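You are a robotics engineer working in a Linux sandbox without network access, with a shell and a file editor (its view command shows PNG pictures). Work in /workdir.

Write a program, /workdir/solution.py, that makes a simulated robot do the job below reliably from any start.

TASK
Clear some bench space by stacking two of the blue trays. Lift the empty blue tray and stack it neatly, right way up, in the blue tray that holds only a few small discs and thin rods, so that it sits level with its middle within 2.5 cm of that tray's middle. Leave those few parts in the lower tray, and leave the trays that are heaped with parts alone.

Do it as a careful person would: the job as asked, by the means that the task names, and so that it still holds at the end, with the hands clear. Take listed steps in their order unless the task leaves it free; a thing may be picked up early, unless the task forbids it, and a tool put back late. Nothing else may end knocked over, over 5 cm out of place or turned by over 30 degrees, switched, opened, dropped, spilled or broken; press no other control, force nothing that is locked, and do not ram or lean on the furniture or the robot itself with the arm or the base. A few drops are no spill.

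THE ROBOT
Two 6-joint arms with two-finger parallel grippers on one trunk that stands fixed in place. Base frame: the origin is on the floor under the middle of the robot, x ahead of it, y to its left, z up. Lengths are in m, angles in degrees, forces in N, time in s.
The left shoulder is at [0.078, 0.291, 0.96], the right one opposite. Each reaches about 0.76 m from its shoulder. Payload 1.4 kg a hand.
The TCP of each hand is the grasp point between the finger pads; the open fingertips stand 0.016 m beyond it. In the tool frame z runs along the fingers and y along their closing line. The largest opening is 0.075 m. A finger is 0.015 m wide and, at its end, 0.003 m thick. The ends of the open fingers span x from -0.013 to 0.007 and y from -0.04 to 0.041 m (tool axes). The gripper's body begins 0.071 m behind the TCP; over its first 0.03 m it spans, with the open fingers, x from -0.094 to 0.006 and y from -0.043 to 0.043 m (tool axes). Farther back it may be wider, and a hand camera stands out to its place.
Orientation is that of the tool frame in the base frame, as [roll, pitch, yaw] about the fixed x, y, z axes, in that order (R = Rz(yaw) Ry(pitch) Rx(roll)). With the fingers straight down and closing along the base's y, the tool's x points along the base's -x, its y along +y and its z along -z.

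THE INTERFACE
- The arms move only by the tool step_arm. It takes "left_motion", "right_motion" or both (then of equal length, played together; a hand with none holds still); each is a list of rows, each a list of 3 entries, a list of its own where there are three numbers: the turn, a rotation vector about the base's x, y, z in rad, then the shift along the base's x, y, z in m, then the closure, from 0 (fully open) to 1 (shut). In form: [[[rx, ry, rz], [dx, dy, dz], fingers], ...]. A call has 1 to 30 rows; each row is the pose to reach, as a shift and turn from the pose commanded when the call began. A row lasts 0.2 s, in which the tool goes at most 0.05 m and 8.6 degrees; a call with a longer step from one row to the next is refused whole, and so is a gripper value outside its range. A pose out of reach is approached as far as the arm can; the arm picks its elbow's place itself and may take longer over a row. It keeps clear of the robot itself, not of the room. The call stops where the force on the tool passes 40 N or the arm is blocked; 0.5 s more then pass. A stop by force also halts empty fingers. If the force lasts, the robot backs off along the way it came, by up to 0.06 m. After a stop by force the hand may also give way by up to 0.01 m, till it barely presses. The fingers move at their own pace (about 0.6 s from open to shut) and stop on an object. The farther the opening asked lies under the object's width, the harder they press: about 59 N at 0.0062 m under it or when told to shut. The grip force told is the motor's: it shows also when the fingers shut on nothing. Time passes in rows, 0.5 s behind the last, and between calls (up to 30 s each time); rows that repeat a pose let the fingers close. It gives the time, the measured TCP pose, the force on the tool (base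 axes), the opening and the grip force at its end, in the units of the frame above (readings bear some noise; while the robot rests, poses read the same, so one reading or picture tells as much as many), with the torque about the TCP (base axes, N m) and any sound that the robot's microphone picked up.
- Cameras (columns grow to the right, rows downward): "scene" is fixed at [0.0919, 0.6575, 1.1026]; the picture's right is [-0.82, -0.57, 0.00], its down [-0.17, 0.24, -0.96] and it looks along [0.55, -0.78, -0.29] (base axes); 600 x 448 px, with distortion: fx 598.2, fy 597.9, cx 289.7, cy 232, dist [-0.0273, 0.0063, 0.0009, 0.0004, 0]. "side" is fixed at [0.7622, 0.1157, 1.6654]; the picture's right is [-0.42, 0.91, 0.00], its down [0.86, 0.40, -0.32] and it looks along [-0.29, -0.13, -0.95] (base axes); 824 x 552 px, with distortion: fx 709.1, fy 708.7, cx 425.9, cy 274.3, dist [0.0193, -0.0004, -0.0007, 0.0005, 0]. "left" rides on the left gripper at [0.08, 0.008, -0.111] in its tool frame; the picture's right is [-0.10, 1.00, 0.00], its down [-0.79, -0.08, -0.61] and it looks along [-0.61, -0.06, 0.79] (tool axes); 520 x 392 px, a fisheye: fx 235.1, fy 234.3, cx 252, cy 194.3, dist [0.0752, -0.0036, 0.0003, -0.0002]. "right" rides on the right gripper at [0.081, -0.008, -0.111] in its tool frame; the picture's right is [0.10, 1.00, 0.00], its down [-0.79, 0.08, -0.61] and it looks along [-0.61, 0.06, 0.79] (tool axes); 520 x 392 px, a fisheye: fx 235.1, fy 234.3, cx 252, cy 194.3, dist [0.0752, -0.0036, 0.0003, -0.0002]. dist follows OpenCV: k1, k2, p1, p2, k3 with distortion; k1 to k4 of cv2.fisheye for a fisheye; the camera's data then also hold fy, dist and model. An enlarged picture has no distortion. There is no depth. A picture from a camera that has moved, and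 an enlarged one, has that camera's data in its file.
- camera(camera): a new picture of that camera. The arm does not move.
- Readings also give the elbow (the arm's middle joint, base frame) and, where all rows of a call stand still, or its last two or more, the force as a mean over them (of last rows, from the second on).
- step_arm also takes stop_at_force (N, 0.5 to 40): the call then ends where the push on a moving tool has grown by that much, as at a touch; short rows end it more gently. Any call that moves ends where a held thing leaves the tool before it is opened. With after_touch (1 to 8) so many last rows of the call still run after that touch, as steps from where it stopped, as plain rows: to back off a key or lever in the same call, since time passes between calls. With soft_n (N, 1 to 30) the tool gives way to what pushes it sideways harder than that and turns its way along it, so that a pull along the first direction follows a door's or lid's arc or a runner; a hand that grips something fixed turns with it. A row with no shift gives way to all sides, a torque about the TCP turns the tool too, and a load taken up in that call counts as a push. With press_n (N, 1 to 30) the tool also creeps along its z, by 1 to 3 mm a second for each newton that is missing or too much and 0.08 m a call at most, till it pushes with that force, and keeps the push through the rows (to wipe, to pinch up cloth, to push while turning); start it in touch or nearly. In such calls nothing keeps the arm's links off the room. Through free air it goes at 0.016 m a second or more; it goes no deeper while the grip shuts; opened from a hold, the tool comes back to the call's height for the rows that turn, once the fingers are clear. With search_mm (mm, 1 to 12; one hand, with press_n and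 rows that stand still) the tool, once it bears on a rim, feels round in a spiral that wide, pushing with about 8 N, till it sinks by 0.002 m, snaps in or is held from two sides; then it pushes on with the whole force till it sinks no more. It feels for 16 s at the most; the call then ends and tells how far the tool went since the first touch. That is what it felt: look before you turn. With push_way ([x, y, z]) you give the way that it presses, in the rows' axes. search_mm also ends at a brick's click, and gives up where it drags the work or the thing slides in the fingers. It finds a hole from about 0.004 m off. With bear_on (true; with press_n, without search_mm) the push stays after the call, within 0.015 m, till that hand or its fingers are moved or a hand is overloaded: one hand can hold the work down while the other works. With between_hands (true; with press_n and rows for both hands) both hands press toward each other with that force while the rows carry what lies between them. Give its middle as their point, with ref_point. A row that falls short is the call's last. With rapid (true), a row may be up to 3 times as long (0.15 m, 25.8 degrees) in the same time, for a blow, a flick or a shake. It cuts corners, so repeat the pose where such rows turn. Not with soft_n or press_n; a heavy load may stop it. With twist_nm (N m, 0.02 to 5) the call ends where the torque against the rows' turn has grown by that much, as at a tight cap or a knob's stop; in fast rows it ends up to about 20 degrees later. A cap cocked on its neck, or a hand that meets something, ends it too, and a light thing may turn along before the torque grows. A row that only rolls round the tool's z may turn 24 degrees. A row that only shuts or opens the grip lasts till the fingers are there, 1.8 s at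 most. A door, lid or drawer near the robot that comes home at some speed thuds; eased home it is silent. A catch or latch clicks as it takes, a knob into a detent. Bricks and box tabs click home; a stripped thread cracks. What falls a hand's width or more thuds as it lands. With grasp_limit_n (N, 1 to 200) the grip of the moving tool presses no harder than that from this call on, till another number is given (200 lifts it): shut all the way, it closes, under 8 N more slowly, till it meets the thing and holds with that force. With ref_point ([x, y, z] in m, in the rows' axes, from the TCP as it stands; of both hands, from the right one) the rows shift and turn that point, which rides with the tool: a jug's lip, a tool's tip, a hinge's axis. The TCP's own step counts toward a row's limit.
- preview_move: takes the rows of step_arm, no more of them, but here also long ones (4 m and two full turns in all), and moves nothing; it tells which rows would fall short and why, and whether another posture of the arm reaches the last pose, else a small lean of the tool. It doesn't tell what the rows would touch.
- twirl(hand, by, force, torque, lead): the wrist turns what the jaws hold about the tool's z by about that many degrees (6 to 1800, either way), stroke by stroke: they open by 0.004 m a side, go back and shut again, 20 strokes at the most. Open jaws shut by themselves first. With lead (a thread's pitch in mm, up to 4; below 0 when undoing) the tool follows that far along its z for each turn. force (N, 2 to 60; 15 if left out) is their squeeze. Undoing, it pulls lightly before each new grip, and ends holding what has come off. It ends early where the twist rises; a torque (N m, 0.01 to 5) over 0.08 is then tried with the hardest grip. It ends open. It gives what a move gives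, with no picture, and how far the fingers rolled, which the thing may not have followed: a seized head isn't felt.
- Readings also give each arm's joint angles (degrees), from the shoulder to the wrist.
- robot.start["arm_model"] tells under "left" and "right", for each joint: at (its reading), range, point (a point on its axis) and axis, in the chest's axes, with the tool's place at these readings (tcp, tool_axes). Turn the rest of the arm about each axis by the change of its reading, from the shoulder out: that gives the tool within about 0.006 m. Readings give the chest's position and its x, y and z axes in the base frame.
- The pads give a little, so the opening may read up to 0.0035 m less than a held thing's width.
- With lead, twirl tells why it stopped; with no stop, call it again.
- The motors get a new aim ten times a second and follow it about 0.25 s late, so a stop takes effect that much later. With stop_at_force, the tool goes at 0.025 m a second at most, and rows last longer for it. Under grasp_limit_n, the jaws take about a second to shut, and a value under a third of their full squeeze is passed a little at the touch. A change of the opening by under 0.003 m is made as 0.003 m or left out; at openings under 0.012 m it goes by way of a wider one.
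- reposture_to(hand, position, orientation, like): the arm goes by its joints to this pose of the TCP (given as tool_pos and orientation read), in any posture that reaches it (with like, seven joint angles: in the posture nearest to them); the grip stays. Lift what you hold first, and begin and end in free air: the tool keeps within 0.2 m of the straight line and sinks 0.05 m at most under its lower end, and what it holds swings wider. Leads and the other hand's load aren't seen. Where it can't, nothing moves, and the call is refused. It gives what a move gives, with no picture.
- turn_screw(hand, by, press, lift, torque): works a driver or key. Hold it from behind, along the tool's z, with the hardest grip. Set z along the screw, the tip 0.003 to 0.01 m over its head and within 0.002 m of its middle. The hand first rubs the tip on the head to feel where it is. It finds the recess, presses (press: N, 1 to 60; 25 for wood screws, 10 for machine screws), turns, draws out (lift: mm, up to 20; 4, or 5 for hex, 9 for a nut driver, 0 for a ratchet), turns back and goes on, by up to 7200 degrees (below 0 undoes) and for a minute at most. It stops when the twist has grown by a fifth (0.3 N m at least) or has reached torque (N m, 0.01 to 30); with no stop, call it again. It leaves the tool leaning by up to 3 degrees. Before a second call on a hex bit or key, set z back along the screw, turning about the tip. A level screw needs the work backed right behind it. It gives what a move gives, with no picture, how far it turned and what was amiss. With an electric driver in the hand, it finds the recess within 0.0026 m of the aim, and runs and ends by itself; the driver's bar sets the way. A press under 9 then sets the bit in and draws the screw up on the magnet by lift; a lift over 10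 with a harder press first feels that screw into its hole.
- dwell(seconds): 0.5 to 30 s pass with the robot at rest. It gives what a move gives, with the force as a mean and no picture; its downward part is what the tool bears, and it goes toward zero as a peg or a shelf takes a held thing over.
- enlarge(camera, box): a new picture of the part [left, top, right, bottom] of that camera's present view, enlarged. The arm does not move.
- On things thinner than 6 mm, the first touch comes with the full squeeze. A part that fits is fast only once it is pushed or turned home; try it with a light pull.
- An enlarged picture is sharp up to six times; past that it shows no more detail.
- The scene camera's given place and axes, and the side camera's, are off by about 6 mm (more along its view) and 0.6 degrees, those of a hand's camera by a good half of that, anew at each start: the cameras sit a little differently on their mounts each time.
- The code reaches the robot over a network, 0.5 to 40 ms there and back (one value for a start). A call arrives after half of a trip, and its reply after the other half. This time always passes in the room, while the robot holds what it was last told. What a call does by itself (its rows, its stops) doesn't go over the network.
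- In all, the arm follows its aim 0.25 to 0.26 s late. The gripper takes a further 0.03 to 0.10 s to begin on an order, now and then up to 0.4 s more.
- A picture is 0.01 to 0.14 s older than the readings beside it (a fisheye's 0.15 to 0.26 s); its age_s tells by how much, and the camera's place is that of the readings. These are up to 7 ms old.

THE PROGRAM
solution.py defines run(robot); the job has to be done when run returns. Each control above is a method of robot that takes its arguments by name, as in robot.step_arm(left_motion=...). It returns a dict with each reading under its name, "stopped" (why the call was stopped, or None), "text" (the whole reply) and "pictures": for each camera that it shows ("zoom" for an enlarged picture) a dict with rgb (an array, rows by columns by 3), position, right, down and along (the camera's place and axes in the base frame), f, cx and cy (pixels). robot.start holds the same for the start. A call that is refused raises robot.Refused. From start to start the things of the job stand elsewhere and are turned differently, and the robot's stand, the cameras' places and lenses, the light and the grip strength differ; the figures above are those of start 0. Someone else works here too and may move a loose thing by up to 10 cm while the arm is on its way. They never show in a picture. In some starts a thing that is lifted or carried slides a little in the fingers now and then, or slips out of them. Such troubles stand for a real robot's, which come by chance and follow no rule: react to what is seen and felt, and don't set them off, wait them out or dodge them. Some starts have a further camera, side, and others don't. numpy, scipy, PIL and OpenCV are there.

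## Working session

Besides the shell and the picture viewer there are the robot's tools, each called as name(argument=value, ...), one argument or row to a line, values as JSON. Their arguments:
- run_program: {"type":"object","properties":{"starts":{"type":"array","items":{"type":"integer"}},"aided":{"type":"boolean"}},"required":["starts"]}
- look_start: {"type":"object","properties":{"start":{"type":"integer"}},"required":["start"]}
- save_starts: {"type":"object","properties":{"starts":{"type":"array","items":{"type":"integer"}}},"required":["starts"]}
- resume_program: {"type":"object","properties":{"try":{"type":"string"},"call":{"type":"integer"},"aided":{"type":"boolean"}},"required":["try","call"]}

Start 0 reads:
time_s: 0.0
left_tool_pos: [0.2936, 0.162, 0.9946]
left_orientation: [179.7, 0.4, 180.0]
left_ft_force: [-0.7, 0.6, 1.1]
left_torque: [0.0, 0.0, 0.0]
left_gripper_width: 0.075
left_gripper_force: 0.1
left_joint angles: [26.6, 8.1, 0.0, 92.5, 79.2, 90.4, 26.6]
left_elbow: [0.111, 0.2739, 1.221]
right_tool_pos: [0.357, -0.1648, 0.9427]
right_orientation: [179.6, -0.1, -179.8]
right_ft_force: [-0.6, 0.4, 0.5]
right_torque: [0.01, 0.02, 0.01]
right_gripper_width: 0.075
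right_gripper_force: 0.1
right_joint angles: [21.5, 21.2, 0.0, 87.8, 70.9, 89.6, 21.3]
right_elbow: [0.1679, -0.2578, 1.206]
chest position: [-0.0002, 0.0001, 0.96]
chest axes: [[1.0, 0.0, 0.0], [0.0, 1.0, 0.0], [0.0, 0.0, 1.0]]
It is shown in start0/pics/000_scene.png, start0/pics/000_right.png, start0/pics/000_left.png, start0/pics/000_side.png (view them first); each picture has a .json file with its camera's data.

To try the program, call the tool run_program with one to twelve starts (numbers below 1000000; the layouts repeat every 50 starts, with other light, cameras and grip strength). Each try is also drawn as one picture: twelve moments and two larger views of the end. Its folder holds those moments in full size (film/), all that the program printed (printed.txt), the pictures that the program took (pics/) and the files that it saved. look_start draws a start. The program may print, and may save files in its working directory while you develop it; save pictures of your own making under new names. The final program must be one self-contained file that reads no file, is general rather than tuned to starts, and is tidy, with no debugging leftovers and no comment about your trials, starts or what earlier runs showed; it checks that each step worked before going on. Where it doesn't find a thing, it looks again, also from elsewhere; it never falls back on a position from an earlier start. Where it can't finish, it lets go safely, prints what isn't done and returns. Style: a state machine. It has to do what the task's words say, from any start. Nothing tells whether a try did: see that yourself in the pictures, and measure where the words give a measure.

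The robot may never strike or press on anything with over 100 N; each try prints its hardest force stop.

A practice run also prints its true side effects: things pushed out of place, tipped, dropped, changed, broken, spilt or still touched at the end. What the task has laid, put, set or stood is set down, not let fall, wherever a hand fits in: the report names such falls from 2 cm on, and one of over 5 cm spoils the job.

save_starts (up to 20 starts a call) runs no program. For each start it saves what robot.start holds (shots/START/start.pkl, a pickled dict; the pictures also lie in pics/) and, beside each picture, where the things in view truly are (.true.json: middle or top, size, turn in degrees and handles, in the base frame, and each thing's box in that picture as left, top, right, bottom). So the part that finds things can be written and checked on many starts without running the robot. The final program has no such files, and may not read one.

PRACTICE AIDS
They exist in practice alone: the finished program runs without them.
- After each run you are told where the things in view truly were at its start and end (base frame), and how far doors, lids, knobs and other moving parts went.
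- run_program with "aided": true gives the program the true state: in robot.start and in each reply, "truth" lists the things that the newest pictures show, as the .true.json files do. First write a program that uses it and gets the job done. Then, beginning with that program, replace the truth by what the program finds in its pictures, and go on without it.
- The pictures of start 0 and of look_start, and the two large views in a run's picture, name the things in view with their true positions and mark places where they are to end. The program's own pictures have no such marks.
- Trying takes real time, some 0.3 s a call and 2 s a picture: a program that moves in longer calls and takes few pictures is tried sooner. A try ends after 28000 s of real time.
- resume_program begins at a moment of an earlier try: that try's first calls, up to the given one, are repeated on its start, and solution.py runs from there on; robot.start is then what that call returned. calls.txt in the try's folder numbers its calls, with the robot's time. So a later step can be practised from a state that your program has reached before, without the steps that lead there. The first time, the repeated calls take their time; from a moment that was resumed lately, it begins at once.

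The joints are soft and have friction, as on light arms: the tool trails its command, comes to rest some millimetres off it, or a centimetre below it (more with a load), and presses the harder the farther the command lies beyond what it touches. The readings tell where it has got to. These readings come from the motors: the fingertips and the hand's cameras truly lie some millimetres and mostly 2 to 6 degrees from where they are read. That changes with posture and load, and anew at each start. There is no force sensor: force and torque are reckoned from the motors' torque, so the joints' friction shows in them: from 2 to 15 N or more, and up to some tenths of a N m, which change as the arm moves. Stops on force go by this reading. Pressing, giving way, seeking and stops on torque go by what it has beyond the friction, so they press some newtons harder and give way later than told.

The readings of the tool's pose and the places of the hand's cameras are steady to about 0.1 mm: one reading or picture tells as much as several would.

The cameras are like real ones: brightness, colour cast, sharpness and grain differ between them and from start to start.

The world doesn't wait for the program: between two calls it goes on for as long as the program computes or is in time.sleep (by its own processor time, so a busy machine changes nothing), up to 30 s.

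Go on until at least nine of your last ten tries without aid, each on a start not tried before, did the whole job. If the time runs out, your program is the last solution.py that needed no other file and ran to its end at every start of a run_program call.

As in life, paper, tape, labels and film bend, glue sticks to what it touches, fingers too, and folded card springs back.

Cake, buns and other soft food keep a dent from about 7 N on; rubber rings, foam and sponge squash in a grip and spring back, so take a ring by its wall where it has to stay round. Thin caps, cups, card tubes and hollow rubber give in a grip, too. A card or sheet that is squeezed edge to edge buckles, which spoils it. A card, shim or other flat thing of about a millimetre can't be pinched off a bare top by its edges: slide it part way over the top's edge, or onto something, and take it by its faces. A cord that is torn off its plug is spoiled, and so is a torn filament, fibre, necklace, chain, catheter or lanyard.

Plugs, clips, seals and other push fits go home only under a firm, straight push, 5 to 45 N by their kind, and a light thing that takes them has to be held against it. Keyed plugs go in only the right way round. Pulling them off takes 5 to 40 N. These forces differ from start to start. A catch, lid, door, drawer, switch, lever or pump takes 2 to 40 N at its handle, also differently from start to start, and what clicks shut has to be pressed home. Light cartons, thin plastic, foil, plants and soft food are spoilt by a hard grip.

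```bash
cd /workdir; ls -laR . | head -50; cat start0/pics/*.json; nproc; python3 -c "import cv2, numpy, scipy; print(cv2.__version__, numpy.__version__, scipy.__version__)"
```

```text
.:
total 16
drwxr-xr-x  4 agent agent 4096 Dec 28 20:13 .
drwxr-xr-x 22 root  root  4096 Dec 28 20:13 ..
drwxr-xr-x  2 agent agent 4096 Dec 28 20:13 pics
drwxr-xr-x  3 agent agent 4096 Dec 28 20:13 start0

./pics:
total 8
drwxr-xr-x 2 agent agent 4096 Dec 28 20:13 .
drwxr-xr-x 4 agent agent 4096 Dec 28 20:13 ..

./start0:
total 12
drwxr-xr-x 3 agent agent 4096 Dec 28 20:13 .
drwxr-xr-x 4 agent agent 4096 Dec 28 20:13 ..
drwxr-xr-x 2 agent agent 4096 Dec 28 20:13 pics

./start0/pics:
total 1572
drwxr-xr-x 2 agent agent   4096 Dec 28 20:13 .
drwxr-xr-x 3 agent agent   4096 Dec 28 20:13 ..
-rw-r--r-- 1 agent agent    275 Jan  1  1970 000_left.json
-rw-r--r-- 1 agent agent 329013 Jan  1  1970 000_left.png
-rw-r--r-- 1 agent agent    274 Jan  1  1970 000_right.json
-rw-r--r-- 1 agent agent 324091 Jan  1  1970 000_right.png
-rw-r--r-- 1 agent agent    277 Jan  1  1970 000_scene.json
-rw-r--r-- 1 agent agent 376514 Jan  1  1970 000_scene.png
-rw-r--r-- 1 agent agent    275 Jan  1  1970 000_side.json
-rw-r--r-- 1 agent agent 546500 Jan  1  1970 000_side.png
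{"position": [0.2125, 0.1689, 1.1052], "right": [0.0983, 0.9951, 0.0061], "down": [0.7836, -0.0813, 0.616], "along": [0.6134, -0.0557, -0.7878], "f": 235.1, "cx": 252.0, "cy": 194.3, "fy": 234.3, "dist": [0.0752, -0.0036, 0.0003, -0.0002], "model": "fisheye", "age_s": 0.189}{"position": [0.2769, -0.1734, 1.055], "right": [-0.0996, 0.995, 0.0081], "down": [0.7879, 0.0739, 0.6115], "along": [0.6078, 0.0674, -0.7912], "f": 235.1, "cx": 252.0, "cy": 194.3, "fy": 234.3, "dist": [0.0752, -0.0036, 0.0003, -0.0002], "model": "fisheye", "age_s": 0.195}{"position": [0.0919, 0.6575, 1.1026], "right": [-0.8192, -0.5736, 0.0], "down": [-0.1677, 0.2396, -0.9563], "along": [0.5485, -0.7833, -0.2925], "f": 598.2, "cx": 289.7, "cy": 232.0, "fy": 597.9, "dist": [-0.0273, 0.0063, 0.0009, 0.0004, 0], "model": "radial", "age_s": 0.104}{"position": [0.7622, 0.1157, 1.6654], "right": [-0.418, 0.9084, 0.0], "down": [0.8615, 0.3964, -0.3174], "along": [-0.2884, -0.1327, -0.9483], "f": 709.1, "cx": 425.9, "cy": 274.3, "fy": 708.7, "dist": [0.0193, -0.0004, -0.0007, 0.0005, 0], "model": "radial", "age_s": 0.07}2
4.12.0 2.3.5 1.16.1
```

View /workdir/start0/pics/000_scene.png

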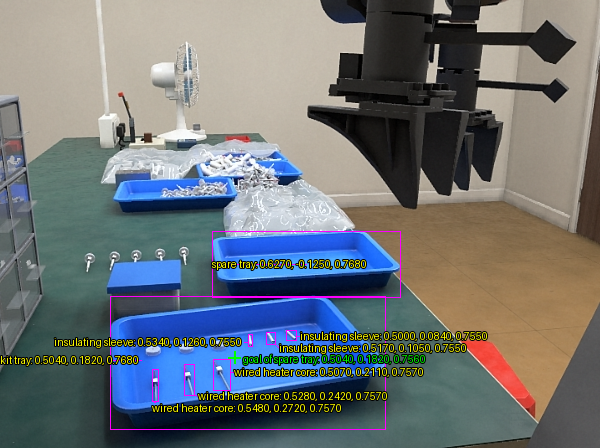

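View /workdir/start0/pics/000_side.png

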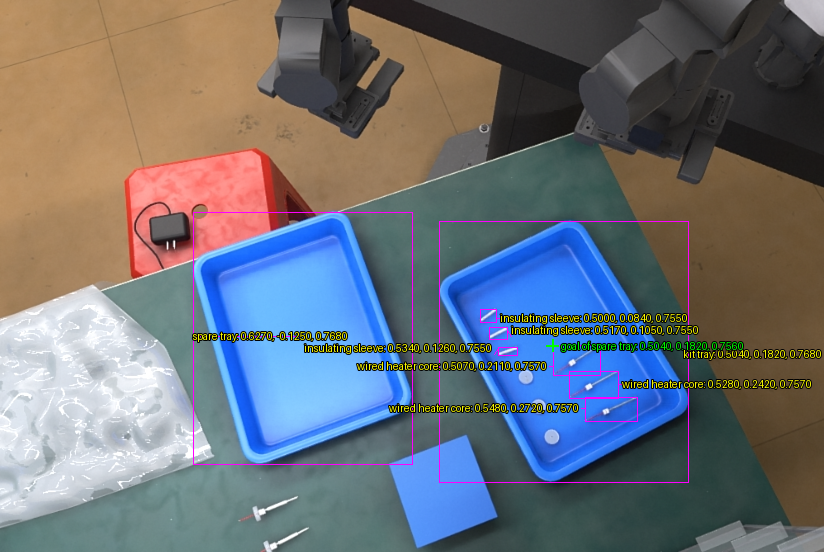

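View /workdir/start0/pics/000_left.png

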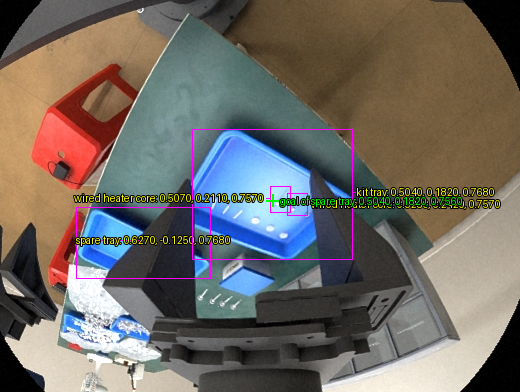

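View /workdir/start0/pics/000_right.png

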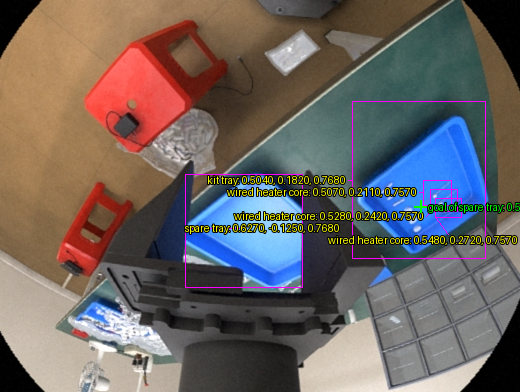

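save_starts(
  starts=[0,1,2,3,4,5,6,7,8,9,10,11,12,13,14,15,16,17,18,19],
)

```text
shots/0: start.pkl, pics/000_scene.true.json, pics/000_right.true.json, pics/000_left.true.json, pics/000_side.true.json
shots/1: start.pkl, pics/000_scene.true.json, pics/000_right.true.json, pics/000_left.true.json, pics/000_side.true.json
shots/2: start.pkl, pics/000_scene.true.json, pics/000_right.true.json, pics/000_left.true.json, pics/000_side.true.json
shots/3: start.pkl, pics/000_scene.true.json, pics/000_right.true.json, pics/000_left.true.json, pics/000_side.true.json
shots/4: start.pkl, pics/000_scene.true.json, pics/000_right.true.json, pics/000_left.true.json, pics/000_side.true.json
shots/5: start.pkl, pics/000_scene.true.json, pics/000_right.true.json, pics/000_left.true.json, pics/000_side.true.json
shots/6: start.pkl, pics/000_scene.true.json, pics/000_right.true.json, pics/000_left.true.json, pics/000_side.true.json
shots/7: start.pkl, pics/000_scene.true.json, pics/000_right.true.json, pics/000_left.true.json, pics/000_side.true.json
shots/8: start.pkl, pics/000_scene.true.json, pics/000_right.true.json, pics/000_left.true.json, pics/000_side.true.json
shots/9: start.pkl, pics/000_scene.true.json, pics/000_right.true.json, pics/000_left.true.json, pics/000_side.true.json
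shots/10: start.pkl, pics/000_scene.true.json, pics/000_right.true.json, pics/000_left.true.json, pics/000_side.true.json
shots/11: start.pkl, pics/000_scene.true.json, pics/000_right.true.json, pics/000_left.true.json, pics/000_side.true.json
shots/12: start.pkl, pics/000_scene.true.json, pics/000_right.true.json, pics/000_left.true.json, pics/000_side.true.json
shots/13: start.pkl, pics/000_scene.true.json, pics/000_right.true.json, pics/000_left.true.json, pics/000_side.true.json
shots/14: start.pkl, pics/000_scene.true.json, pics/000_right.true.json, pics/000_left.true.json, pics/000_side.true.json
shots/15: start.pkl, pics/000_scene.true.json, pics/000_right.true.json, pics/000_left.true.json, pics/000_side.true.json
shots/16: start.pkl, pics/000_scene.true.json, pics/000_right.true.json, pics/000_left.true.json, pics/000_side.true.json
shots/17: start.pkl, pics/000_scene.true.json, pics/000_right.true.json, pics/000_left.true.json, pics/000_side.true.json
shots/18: start.pkl, pics/000_scene.true.json, pics/000_right.true.json, pics/000_left.true.json, pics/000_side.true.json
shots/19: start.pkl, pics/000_scene.true.json, pics/000_right.true.json, pics/000_left.true.json, pics/000_side.true.json
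```

```bash
cd /workdir; ls shots/0 shots/0/pics; cat shots/0/pics/000_scene.true.json; echo; python3 -c "
import pickle
s=pickle.load(open('shots/0/start.pkl','rb'))
for k,v in s.items():
    if k=='pictures':
        for c,p in v.items(): print(c,{a:(b if a!='rgb' else b.shape) for a,b in p.items()})
    else: print(k,':',v)
"
```

```text
shots/0:
pics
start.pkl

shots/0/pics:
000_left.json
000_left.png
000_left.true.json
000_right.json
000_right.png
000_right.true.json
000_scene.json
000_scene.png
000_scene.true.json
000_side.json
000_side.png
000_side.true.json
{"time_s": 0.0, "things": [{"name": "spare tray", "centre": [0.627, -0.125, 0.768], "size": [0.215, 0.285, 0.036], "yaw": 135.0, "tilt": 0, "foot_top_z": [0.75, 0.786], "box": [212, 231, 400, 297]}, {"name": "kit tray", "centre": [0.504, 0.182, 0.768], "size": [0.215, 0.285, 0.036], "yaw": -39.0, "tilt": 0, "foot_top_z": [0.75, 0.786], "box": [110, 296, 385, 429]}, {"name": "wired heater core", "centre": [0.507, 0.211, 0.757], "size": [0.006, 0.006, 0.074], "yaw": 56.0, "tilt": 89, "foot_top_z": [0.753, 0.76], "box": [213, 359, 230, 390]}, {"name": "insulating sleeve", "centre": [0.5, 0.084, 0.755], "size": [0.004, 0.003, 0.025], "yaw": 61.0, "tilt": 90, "foot_top_z": [0.753, 0.757], "box": [286, 330, 296, 340]}, {"name": "insulating sleeve", "centre": [0.517, 0.105, 0.755], "size": [0.004, 0.003, 0.025], "yaw": 52.0, "tilt": 90, "foot_top_z": [0.753, 0.757], "box": [266, 332, 275, 344]}, {"name": "insulating sleeve", "centre": [0.534, 0.126, 0.755], "size": [0.004, 0.003, 0.025], "yaw": 43.0, "tilt": 90, "foot_top_z": [0.753, 0.757], "box": [248, 334, 252, 346]}, {"name": "wired heater core", "centre": [0.528, 0.242, 0.757], "size": [0.006, 0.006, 0.074], "yaw": 52.0, "tilt": 89, "foot_top_z": [0.753, 0.76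], "box": [184, 364, 194, 395]}, {"name": "wired heater core", "centre": [0.548, 0.272, 0.757], "size": [0.006, 0.006, 0.074], "yaw": 49.0, "tilt": 89, "foot_top_z": [0.753, 0.76], "box": [152, 369, 158, 401]}]}
stopped : None
text : time_s: 0.0
left_tool_pos: [0.2936, 0.162, 0.9946]
left_orientation: [179.7, 0.4, 180.0]
left_ft_force: [-0.7, 0.6, 1.1]
left_torque: [0.0, 0.0, 0.0]
left_gripper_width: 0.075
left_gripper_force: 0.1
left_joint angles: [26.6, 8.1, 0.0, 92.5, 79.2, 90.4, 26.6]
left_elbow: [0.111, 0.2739, 1.221]
right_tool_pos: [0.357, -0.1648, 0.9427]
right_orientation: [179.6, -0.1, -179.8]
right_ft_force: [-0.6, 0.4, 0.5]
right_torque: [0.01, 0.02, 0.01]
right_gripper_width: 0.075
right_gripper_force: 0.1
right_joint angles: [21.5, 21.2, 0.0, 87.8, 70.9, 89.6, 21.3]
right_elbow: [0.1679, -0.2578, 1.206]
chest position: [-0.0002, 0.0001, 0.96]
chest axes: [[1.0, 0.0, 0.0], [0.0, 1.0, 0.0], [0.0, 0.0, 1.0]]
time_s : 0.0
left_tool_pos : [0.2936, 0.162, 0.9946]
left_orientation : [179.7, 0.4, 180.0]
left_ft_force : [-0.7, 0.6, 1.1]
left_torque : [0.0, 0.0, 0.0]
left_gripper_width : 0.075
left_gripper_force : 0.1
left_joint angles : [26.6, 8.1, 0.0, 92.5, 79.2, 90.4, 26.6]
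left_elbow : [0.111, 0.2739, 1.221]
right_tool_pos : [0.357, -0.1648, 0.9427]
right_orientation : [179.6, -0.1, -179.8]
right_ft_force : [-0.6, 0.4, 0.5]
right_torque : [0.01, 0.02, 0.01]
right_gripper_width : 0.075
right_gripper_force : 0.1
right_joint angles : [21.5, 21.2, 0.0, 87.8, 70.9, 89.6, 21.3]
right_elbow : [0.1679, -0.2578, 1.206]
chest position : [-0.0002, 0.0001, 0.96]
chest axes : [[1.0, 0.0, 0.0], [0.0, 1.0, 0.0], [0.0, 0.0, 1.0]]
scene {'position': array([0.0919, 0.6575, 1.1026]), 'right': array([-0.8192, -0.5736,  0.    ]), 'down': array([-0.1677,  0.2396, -0.9563]), 'along': array([ 0.5485, -0.7833, -0.2925]), 'f': 598.2, 'cx': 289.7, 'cy': 232.0, 'fy': 597.9, 'dist': array([-0.0273,  0.0063,  0.0009,  0.0004,  0.    ]), 'model': 'radial', 'age_s': 0.104, 'rgb': (448, 600, 3)}
right {'position': array([ 0.2769, -0.1734,  1.055 ]), 'right': array([-0.0996,  0.995 ,  0.0081]), 'down': array([0.7879, 0.0739, 0.6115]), 'along': array([ 0.6078,  0.0674, -0.7912]), 'f': 235.1, 'cx': 252.0, 'cy': 194.3, 'fy': 234.3, 'dist': array([ 0.0752, -0.0036,  0.0003, -0.0002]), 'model': 'fisheye', 'age_s': 0.195, 'rgb': (392, 520, 3)}
left {'position': array([0.2125, 0.1689, 1.1052]), 'right': array([0.0983, 0.9951, 0.0061]), 'down': array([ 0.7836, -0.0813,  0.616 ]), 'along': array([ 0.6134, -0.0557, -0.7878]), 'f': 235.1, 'cx': 252.0, 'cy': 194.3, 'fy': 234.3, 'dist': array([ 0.0752, -0.0036,  0.0003, -0.0002]), 'model': 'fisheye', 'age_s': 0.189, 'rgb': (392, 520, 3)}
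side {'position': array([0.7622, 0.1157, 1.6654]), 'right': array([-0.418 ,  0.9084,  0.    ]), 'down': array([ 0.8615,  0.3964, -0.3174]), 'along': array([-0.2884, -0.1327, -0.9483]), 'f': 709.1, 'cx': 425.9, 'cy': 274.3, 'fy': 708.7, 'dist': array([ 0.0193, -0.0004, -0.0007,  0.0005,  0.    ]), 'model': 'radial', 'age_s': 0.07, 'rgb': (552, 824, 3)}
arm_model : {'left': {'at': [26.64, 8.11, 0.0, 92.51, 79.17, 90.39, 26.64], 'range': [[-148.0, 173.0], [-88.0, 118.0], [0.0, 0.0], [2.0, 175.0], [-88.0, 88.0], [2.0, 178.0], [-118.0, 118.0]], 'point': [[0.06, 0.3, -0.0409], [0.0779, 0.291, 0.0], [0.0779, 0.291, 0.0], [0.1112, 0.2743, 0.2614], [0.3363, 0.1614, 0.2752], [0.3718, 0.1436, 0.2014], [0.3368, 0.1614, 0.1659]], 'axis': [[0.0, 0.0, -1.0], [0.4484, 0.8938, 0.0], [0.0, 0.0, 0.0], [0.4484, 0.8938, 0.0], [0.4484, 0.8938, 0.0], [0.8938, -0.4484, 0.0038], [-0.0065, -0.0044, 1.0]], 'slides': [False, False, False, False, False, False, False], 'tcp': [0.2936, 0.162, 0.0346], 'tool_axes': [[-1.0, 0.0001, -0.0065], [0.0, 1.0, 0.0044], [0.0065, 0.0044, -1.0]]}, 'right': {'at': [21.49, 21.24, 0.0, 87.78, 70.9, 89.63, 21.32], 'range': [[-148.0, 173.0], [-88.0, 118.0], [0.0, 0.0], [2.0, 175.0], [-88.0, 88.0], [2.0, 178.0], [-118.0, 118.0]], 'point': [[0.06, -0.3, -0.0409], [0.0786, -0.2927, 0.0], [0.0786, -0.2927, 0.0], [0.1676, -0.2576, 0.2461], [0.4013, -0.1656, 0.223], [0.4382, -0.1511, 0.149], [0.4014, -0.1654, 0.1137]], 'axis': [[0.0, 0.0, 1.0], [-0.3663, 0.9305, 0.0], [0.0, 0.0, 0.0], [-0.3663, 0.9305, 0.0], [-0.3663, 0.9305, 0.0], [-0.9305, -0.3663, -0.0015], [-0.001, 0.0065, -1.0]], 'slides': [False, False, False, False, False, False, False], 'tcp': [0.3573, -0.1647, -0.0173], 'tool_axes': [[-1.0, -0.003, 0.0009], [-0.003, 1.0, 0.0065], [-0.001, 0.0065, -1.0]]}}
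```

save_starts(
  starts=[20,21,22,23,24,25,26,27,28,29],
)

```text
shots/20: start.pkl, pics/000_scene.true.json, pics/000_right.true.json, pics/000_left.true.json, pics/000_side.true.json
shots/21: start.pkl, pics/000_scene.true.json, pics/000_right.true.json, pics/000_left.true.json, pics/000_side.true.json
shots/22: start.pkl, pics/000_scene.true.json, pics/000_right.true.json, pics/000_left.true.json, pics/000_side.true.json
shots/23: start.pkl, pics/000_scene.true.json, pics/000_right.true.json, pics/000_left.true.json, pics/000_side.true.json
shots/24: start.pkl, pics/000_scene.true.json, pics/000_right.true.json, pics/000_left.true.json, pics/000_side.true.json
shots/25: start.pkl, pics/000_scene.true.json, pics/000_right.true.json, pics/000_left.true.json, pics/000_side.true.json
shots/26: start.pkl, pics/000_scene.true.json, pics/000_right.true.json, pics/000_left.true.json, pics/000_side.true.json
shots/27: start.pkl, pics/000_scene.true.json, pics/000_right.true.json, pics/000_left.true.json, pics/000_side.true.json
shots/28: start.pkl, pics/000_scene.true.json, pics/000_right.true.json, pics/000_left.true.json, pics/000_side.true.json
shots/29: start.pkl, pics/000_scene.true.json, pics/000_right.true.json, pics/000_left.true.json, pics/000_side.true.json
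```

```bash
cd /workdir; cat > summ.py <<'E'
import pickle, json, glob, numpy as np
for i in range(30):
    s=pickle.load(open(f'shots/{i}/start.pkl','rb'))
    T={}
    for f in glob.glob(f'shots/{i}/pics/*.true.json'):
        for t in json.load(open(f))['things']:
            T[t['name']]=t
    a,b=T['spare tray'],T['kit tray']
    print(i,list(s['pictures']),'spare',a['centre'],a['yaw'],a['size'],'kit',b['centre'],b['yaw'],b['size'],'L',s['left_tool_pos'],'R',s['right_tool_pos'],s['chest position'], s['pictures']['scene']['position'], set(T)-{'spare tray','kit tray','wired heater core','insulating sleeve'})
E
python3 summ.py
python3 -c "
import cv2,numpy as np
for cam in ['scene','side']:
  for k in range(2):
    ims=[]
    for i in range(k*15,k*15+15):
        im=cv2.imread(f'shots/{i}/pics/000_{cam}.png')
        im=cv2.resize(im,(480,360)); cv2.putText(im,str(i),(5,25),0,1,(0,0,255),2); ims.append(im)
    ims.append(ims[0]*0)
    cv2.imwrite(f'pics/m_{cam}{k}.png',np.vstack([np.hstack(ims[j*4:j*4+4]) for j in range(4)]))
"
```

```text
0 ['scene', 'right', 'left', 'side'] spare [0.627, -0.125, 0.768] 135.0 [0.215, 0.285, 0.036] kit [0.504, 0.182, 0.768] -39.0 [0.215, 0.285, 0.036] L [0.2936, 0.162, 0.9946] R [0.357, -0.1648, 0.9427] [-0.0002, 0.0001, 0.96] [0.0919 0.6575 1.1026] set()
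1 ['scene', 'right', 'left', 'side'] spare [0.611, -0.064, 0.768] 135.0 [0.215, 0.285, 0.036] kit [0.511, 0.255, 0.768] -140.0 [0.215, 0.285, 0.036] L [0.3098, 0.2421, 0.9638] R [0.2854, -0.4256, 0.9798] [-0.0, 0.0002, 0.9599] [ 1.019  -0.5831  1.2092] set()
2 ['scene', 'right', 'left', 'side'] spare [0.58, -0.102, 0.768] 135.0 [0.215, 0.285, 0.036] kit [0.457, 0.23, 0.768] -35.0 [0.215, 0.285, 0.036] L [0.3365, 0.209, 0.964] R [0.3533, -0.4904, 0.943] [-0.0, -0.0, 0.96] [ 0.993  -0.6789  1.1461] {'disc tub lid', 'disc tub', 'plastic shell', 'fibre wick'}
3 ['scene', 'right', 'left', 'side'] spare [0.567, -0.113, 0.768] 135.0 [0.215, 0.285, 0.036] kit [0.363, 0.152, 0.768] -52.0 [0.215, 0.285, 0.036] L [0.3374, 0.2048, 0.9419] R [0.2688, -0.4533, 1.0138] [-0.0001, -0.0002, 0.9601] [ 0.7008 -0.8458  1.0569] {'disc tub lid', 'disc tub', 'plastic shell', 'fibre wick'}
4 ['scene', 'right', 'left', 'side'] spare [0.613, -0.134, 0.768] 135.0 [0.215, 0.285, 0.036] kit [0.414, 0.157, 0.768] -106.0 [0.215, 0.285, 0.036] L [0.3139, 0.1191, 0.996] R [0.3, -0.1452, 0.965] [0.0001, -0.0, 0.9599] [1.2407 0.1133 1.1633] {'silicone disc'}
5 ['scene', 'right', 'left', 'side'] spare [0.59, -0.103, 0.768] 135.0 [0.215, 0.285, 0.036] kit [0.452, 0.202, 0.768] -150.0 [0.215, 0.285, 0.036] L [0.2975, 0.15, 0.9953] R [0.3465, -0.4984, 0.9431] [-0.0, 0.0001, 0.96] [ 0.9281 -0.7412  1.1294] set()
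6 ['scene', 'right', 'left', 'side'] spare [0.619, -0.049, 0.768] 135.0 [0.215, 0.285, 0.036] kit [0.404, 0.122, 0.768] -40.0 [0.215, 0.285, 0.036] L [0.3384, 0.206, 0.9427] R [0.2731, -0.4467, 0.9806] [-0.0, -0.0, 0.9598] [ 0.7344 -0.8609  1.1413] {'disc tub lid', 'disc tub'}
7 ['scene', 'right', 'left', 'side'] spare [0.602, -0.06, 0.768] 135.0 [0.215, 0.285, 0.036] kit [0.414, 0.205, 0.768] -51.0 [0.215, 0.285, 0.036] L [0.2987, 0.1477, 1.0109] R [0.356, -0.4852, 0.9436] [-0.0001, -0.0, 0.96] [0.09   0.7523 1.2421] set()
8 ['scene', 'right', 'left', 'side'] spare [0.646, -0.131, 0.768] 135.0 [0.215, 0.285, 0.036] kit [0.455, 0.154, 0.768] -25.0 [0.215, 0.285, 0.036] L [0.3414, 0.196, 0.9762] R [0.2659, -0.4587, 0.9729] [-0.0, 0.0, 0.96] [ 1.2197 -0.1064  1.269 ] {'disc tub lid', 'disc tub', 'plastic shell'}
9 ['scene', 'right', 'left', 'side'] spare [0.62, -0.109, 0.768] 135.0 [0.215, 0.285, 0.036] kit [0.519, 0.208, 0.768] 149.0 [0.215, 0.285, 0.036] L [0.3354, 0.2096, 0.9423] R [0.3453, -0.5004, 0.9435] [0.0, 0.0, 0.9599] [-0.0814  0.6936  1.0674] set()
10 ['scene', 'right', 'left', 'side'] spare [0.614, -0.116, 0.768] 135.0 [0.215, 0.285, 0.036] kit [0.455, 0.088, 0.768] -52.0 [0.215, 0.285, 0.036] L [0.3567, 0.1704, 0.9436] R [0.3469, -0.1864, 0.9428] [-0.0001, 0.0, 0.96] [ 1.1699 -0.2627  1.2279] {'disc tub lid', 'disc tub'}
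11 ['scene', 'right', 'left', 'side'] spare [0.678, -0.085, 0.768] 135.0 [0.215, 0.285, 0.036] kit [0.527, 0.225, 0.768] -25.0 [0.215, 0.285, 0.036] L [0.2977, 0.1495, 1.0182] R [0.2799, -0.4374, 0.9769] [0.0001, 0.0002, 0.96] [1.2994 0.1425 1.1233] set()
12 ['scene', 'right', 'left', 'side'] spare [0.6, -0.144, 0.768] 135.0 [0.215, 0.285, 0.036] kit [0.505, 0.122, 0.768] 139.0 [0.215, 0.285, 0.036] L [0.3817, 0.1885, 0.9433] R [0.3754, -0.1856, 0.9428] [-0.0001, -0.0001, 0.9601] [ 1.2327 -0.0098  1.1731] {'fibre wick', 'disc tub', 'top left small parts cabinet drawer', 'middle left small parts cabinet drawer', 'disc tub lid', 'plastic shell'}
13 ['scene', 'right', 'left', 'side'] spare [0.613, -0.053, 0.768] 135.0 [0.215, 0.285, 0.036] kit [0.486, 0.205, 0.768] -137.0 [0.215, 0.285, 0.036] L [0.3175, 0.2368, 0.9419] R [0.3558, -0.4861, 0.9432] [0.0001, 0.0, 0.9599] [ 0.8661 -0.7521  1.1926] {'plastic shell', 'fibre wick'}
14 ['scene', 'right', 'left', 'side'] spare [0.636, -0.034, 0.768] 135.0 [0.215, 0.285, 0.036] kit [0.406, 0.174, 0.768] -56.0 [0.215, 0.285, 0.036] L [0.3483, 0.19, 0.9429] R [0.2806, -0.4336, 0.9963] [-0.0, 0.0002, 0.9601] [ 1.0641 -0.5745  1.1706] {'disc tub lid'}
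15 ['scene', 'right', 'left', 'side'] spare [0.617, -0.113, 0.768] 135.0 [0.215, 0.285, 0.036] kit [0.474, 0.234, 0.768] -62.0 [0.215, 0.285, 0.036] L [0.3253, 0.2263, 1.0132] R [0.2776, -0.4382, 1.001] [-0.0001, -0.0, 0.9599] [ 1.2294 -0.0143  1.2808] set()
16 ['scene', 'right', 'left', 'side'] spare [0.635, -0.102, 0.768] 135.0 [0.215, 0.285, 0.036] kit [0.485, 0.119, 0.768] -46.0 [0.215, 0.285, 0.036] L [0.3618, 0.1574, 0.9431] R [0.266, -0.4602, 0.9889] [0.0001, 0.0001, 0.9598] [ 0.0746 -0.9007  1.0924] {'disc tub lid', 'disc tub'}
17 ['scene', 'right', 'left', 'side'] spare [0.578, -0.074, 0.768] 135.0 [0.215, 0.285, 0.036] kit [0.421, 0.224, 0.768] -45.0 [0.215, 0.285, 0.036] L [0.3425, 0.195, 0.9421] R [0.2846, -0.4325, 0.9773] [-0.0, -0.0001, 0.9601] [ 0.8233 -0.733   1.1196] {'disc tub lid', 'disc tub'}
18 ['scene', 'right', 'left', 'side'] spare [0.611, -0.103, 0.768] 135.0 [0.215, 0.285, 0.036] kit [0.499, 0.239, 0.768] -73.0 [0.215, 0.285, 0.036] L [0.3027, 0.1394, 0.9752] R [0.3534, -0.4905, 0.9447] [0.0, 0.0001, 0.96] [ 1.0093 -0.6547  1.2611] set()
19 ['scene', 'right', 'left', 'side'] spare [0.702, -0.172, 0.768] 135.0 [0.215, 0.285, 0.036] kit [0.542, 0.071, 0.768] -46.0 [0.215, 0.285, 0.036] L [0.3238, 0.0764, 0.9437] R [0.3435, -0.1934, 0.9422] [0.0, 0.0, 0.9599] [ 0.3887 -0.8246  1.1626] set()
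20 ['scene', 'right', 'left', 'side'] spare [0.632, -0.124, 0.768] 135.0 [0.215, 0.285, 0.036] kit [0.537, 0.162, 0.768] -56.0 [0.215, 0.285, 0.036] L [0.3109, 0.1239, 0.9809] R [0.2692, -0.4581, 0.9704] [0.0002, -0.0001, 0.9599] [0.0343 0.6428 1.1748] set()
21 ['scene', 'right', 'left', 'side'] spare [0.634, -0.041, 0.768] 135.0 [0.215, 0.285, 0.036] kit [0.457, 0.152, 0.768] -30.0 [0.215, 0.285, 0.036] L [0.3539, 0.1746, 0.943] R [0.2768, -0.4411, 0.9709] [0.0001, 0.0, 0.96] [ 1.1774 -0.3099  1.249 ] {'disc tub lid', 'disc tub'}
22 ['scene', 'right', 'left', 'side'] spare [0.587, -0.102, 0.768] 135.0 [0.215, 0.285, 0.036] kit [0.37, 0.132, 0.768] -78.0 [0.215, 0.285, 0.036] L [0.3002, 0.1447, 1.0224] R [0.2674, -0.4554, 1.0062] [0.0001, 0.0001, 0.9602] [ 0.8755 -0.7103  1.2086] set()
23 ['scene', 'right', 'left', 'side'] spare [0.61, -0.085, 0.768] 135.0 [0.215, 0.285, 0.036] kit [0.363, 0.124, 0.768] -42.0 [0.215, 0.285, 0.036] L [0.3001, 0.1459, 0.9862] R [0.2694, -0.4561, 0.9643] [0.0, -0.0001, 0.9601] [ 0.7236 -0.8875  1.0735] set()
24 ['scene', 'right', 'left', 'side'] spare [0.574, -0.034, 0.768] 135.0 [0.215, 0.285, 0.036] kit [0.471, 0.301, 0.768] 167.0 [0.215, 0.285, 0.036] L [0.3733, 0.3463, 0.9409] R [0.3738, -0.45, 0.9435] [-0.0002, 0.0, 0.96] [ 1.2306 -0.4248  1.0945] {'middle second small parts cabinet drawer', 'top second small parts cabinet drawer', 'fibre wick', 'top left small parts cabinet drawer', 'middle left small parts cabinet drawer', 'bottom left small parts cabinet drawer', 'disc tub lid'}
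25 ['scene', 'right', 'left', 'side'] spare [0.618, -0.117, 0.768] 135.0 [0.215, 0.285, 0.036] kit [0.423, 0.062, 0.768] -58.0 [0.215, 0.285, 0.036] L [0.3108, 0.1171, 0.9422] R [0.2951, -0.154, 0.983] [-0.0, 0.0, 0.96] [0.0589 0.6406 1.1354] {'burnt silicone disc'}
26 ['scene', 'right', 'left', 'side'] spare [0.648, -0.136, 0.768] 135.0 [0.215, 0.285, 0.036] kit [0.408, 0.159, 0.768] -21.0 [0.215, 0.285, 0.036] L [0.3634, 0.2072, 0.9431] R [0.2664, -0.4597, 0.9749] [-0.0, 0.0001, 0.9598] [1.2131 0.1541 1.2052] {'disc tub lid', 'disc tub', 'plastic shell'}
27 ['scene', 'right', 'left', 'side'] spare [0.599, -0.138, 0.768] 135.0 [0.215, 0.285, 0.036] kit [0.436, 0.189, 0.768] -102.0 [0.215, 0.285, 0.036] L [0.364, 0.1528, 0.944] R [0.2711, -0.4528, 0.9886] [0.0, 0.0, 0.9601] [1.1119 0.2931 1.264 ] {'disc tub lid', 'disc tub', 'plastic shell', 'fibre wick'}
28 ['scene', 'right', 'left', 'side'] spare [0.573, -0.066, 0.768] 135.0 [0.215, 0.285, 0.036] kit [0.351, 0.194, 0.768] -24.0 [0.215, 0.285, 0.036] L [0.3202, 0.2301, 1.0138] R [0.3149, -0.1096, 0.9433] [-0.0, 0.0001, 0.9601] [ 0.7023 -0.6793  1.0883] {'silicone disc', 'burnt silicone disc'}
29 ['scene', 'right', 'left', 'side'] spare [0.609, -0.101, 0.768] 135.0 [0.215, 0.285, 0.036] kit [0.447, 0.191, 0.768] -38.0 [0.215, 0.285, 0.036] L [0.2833, 0.1772, 1.0084] R [0.2753, -0.4445, 0.9948] [-0.0002, -0.0, 0.96] [-0.1969  0.9686  1.2053] set()
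```

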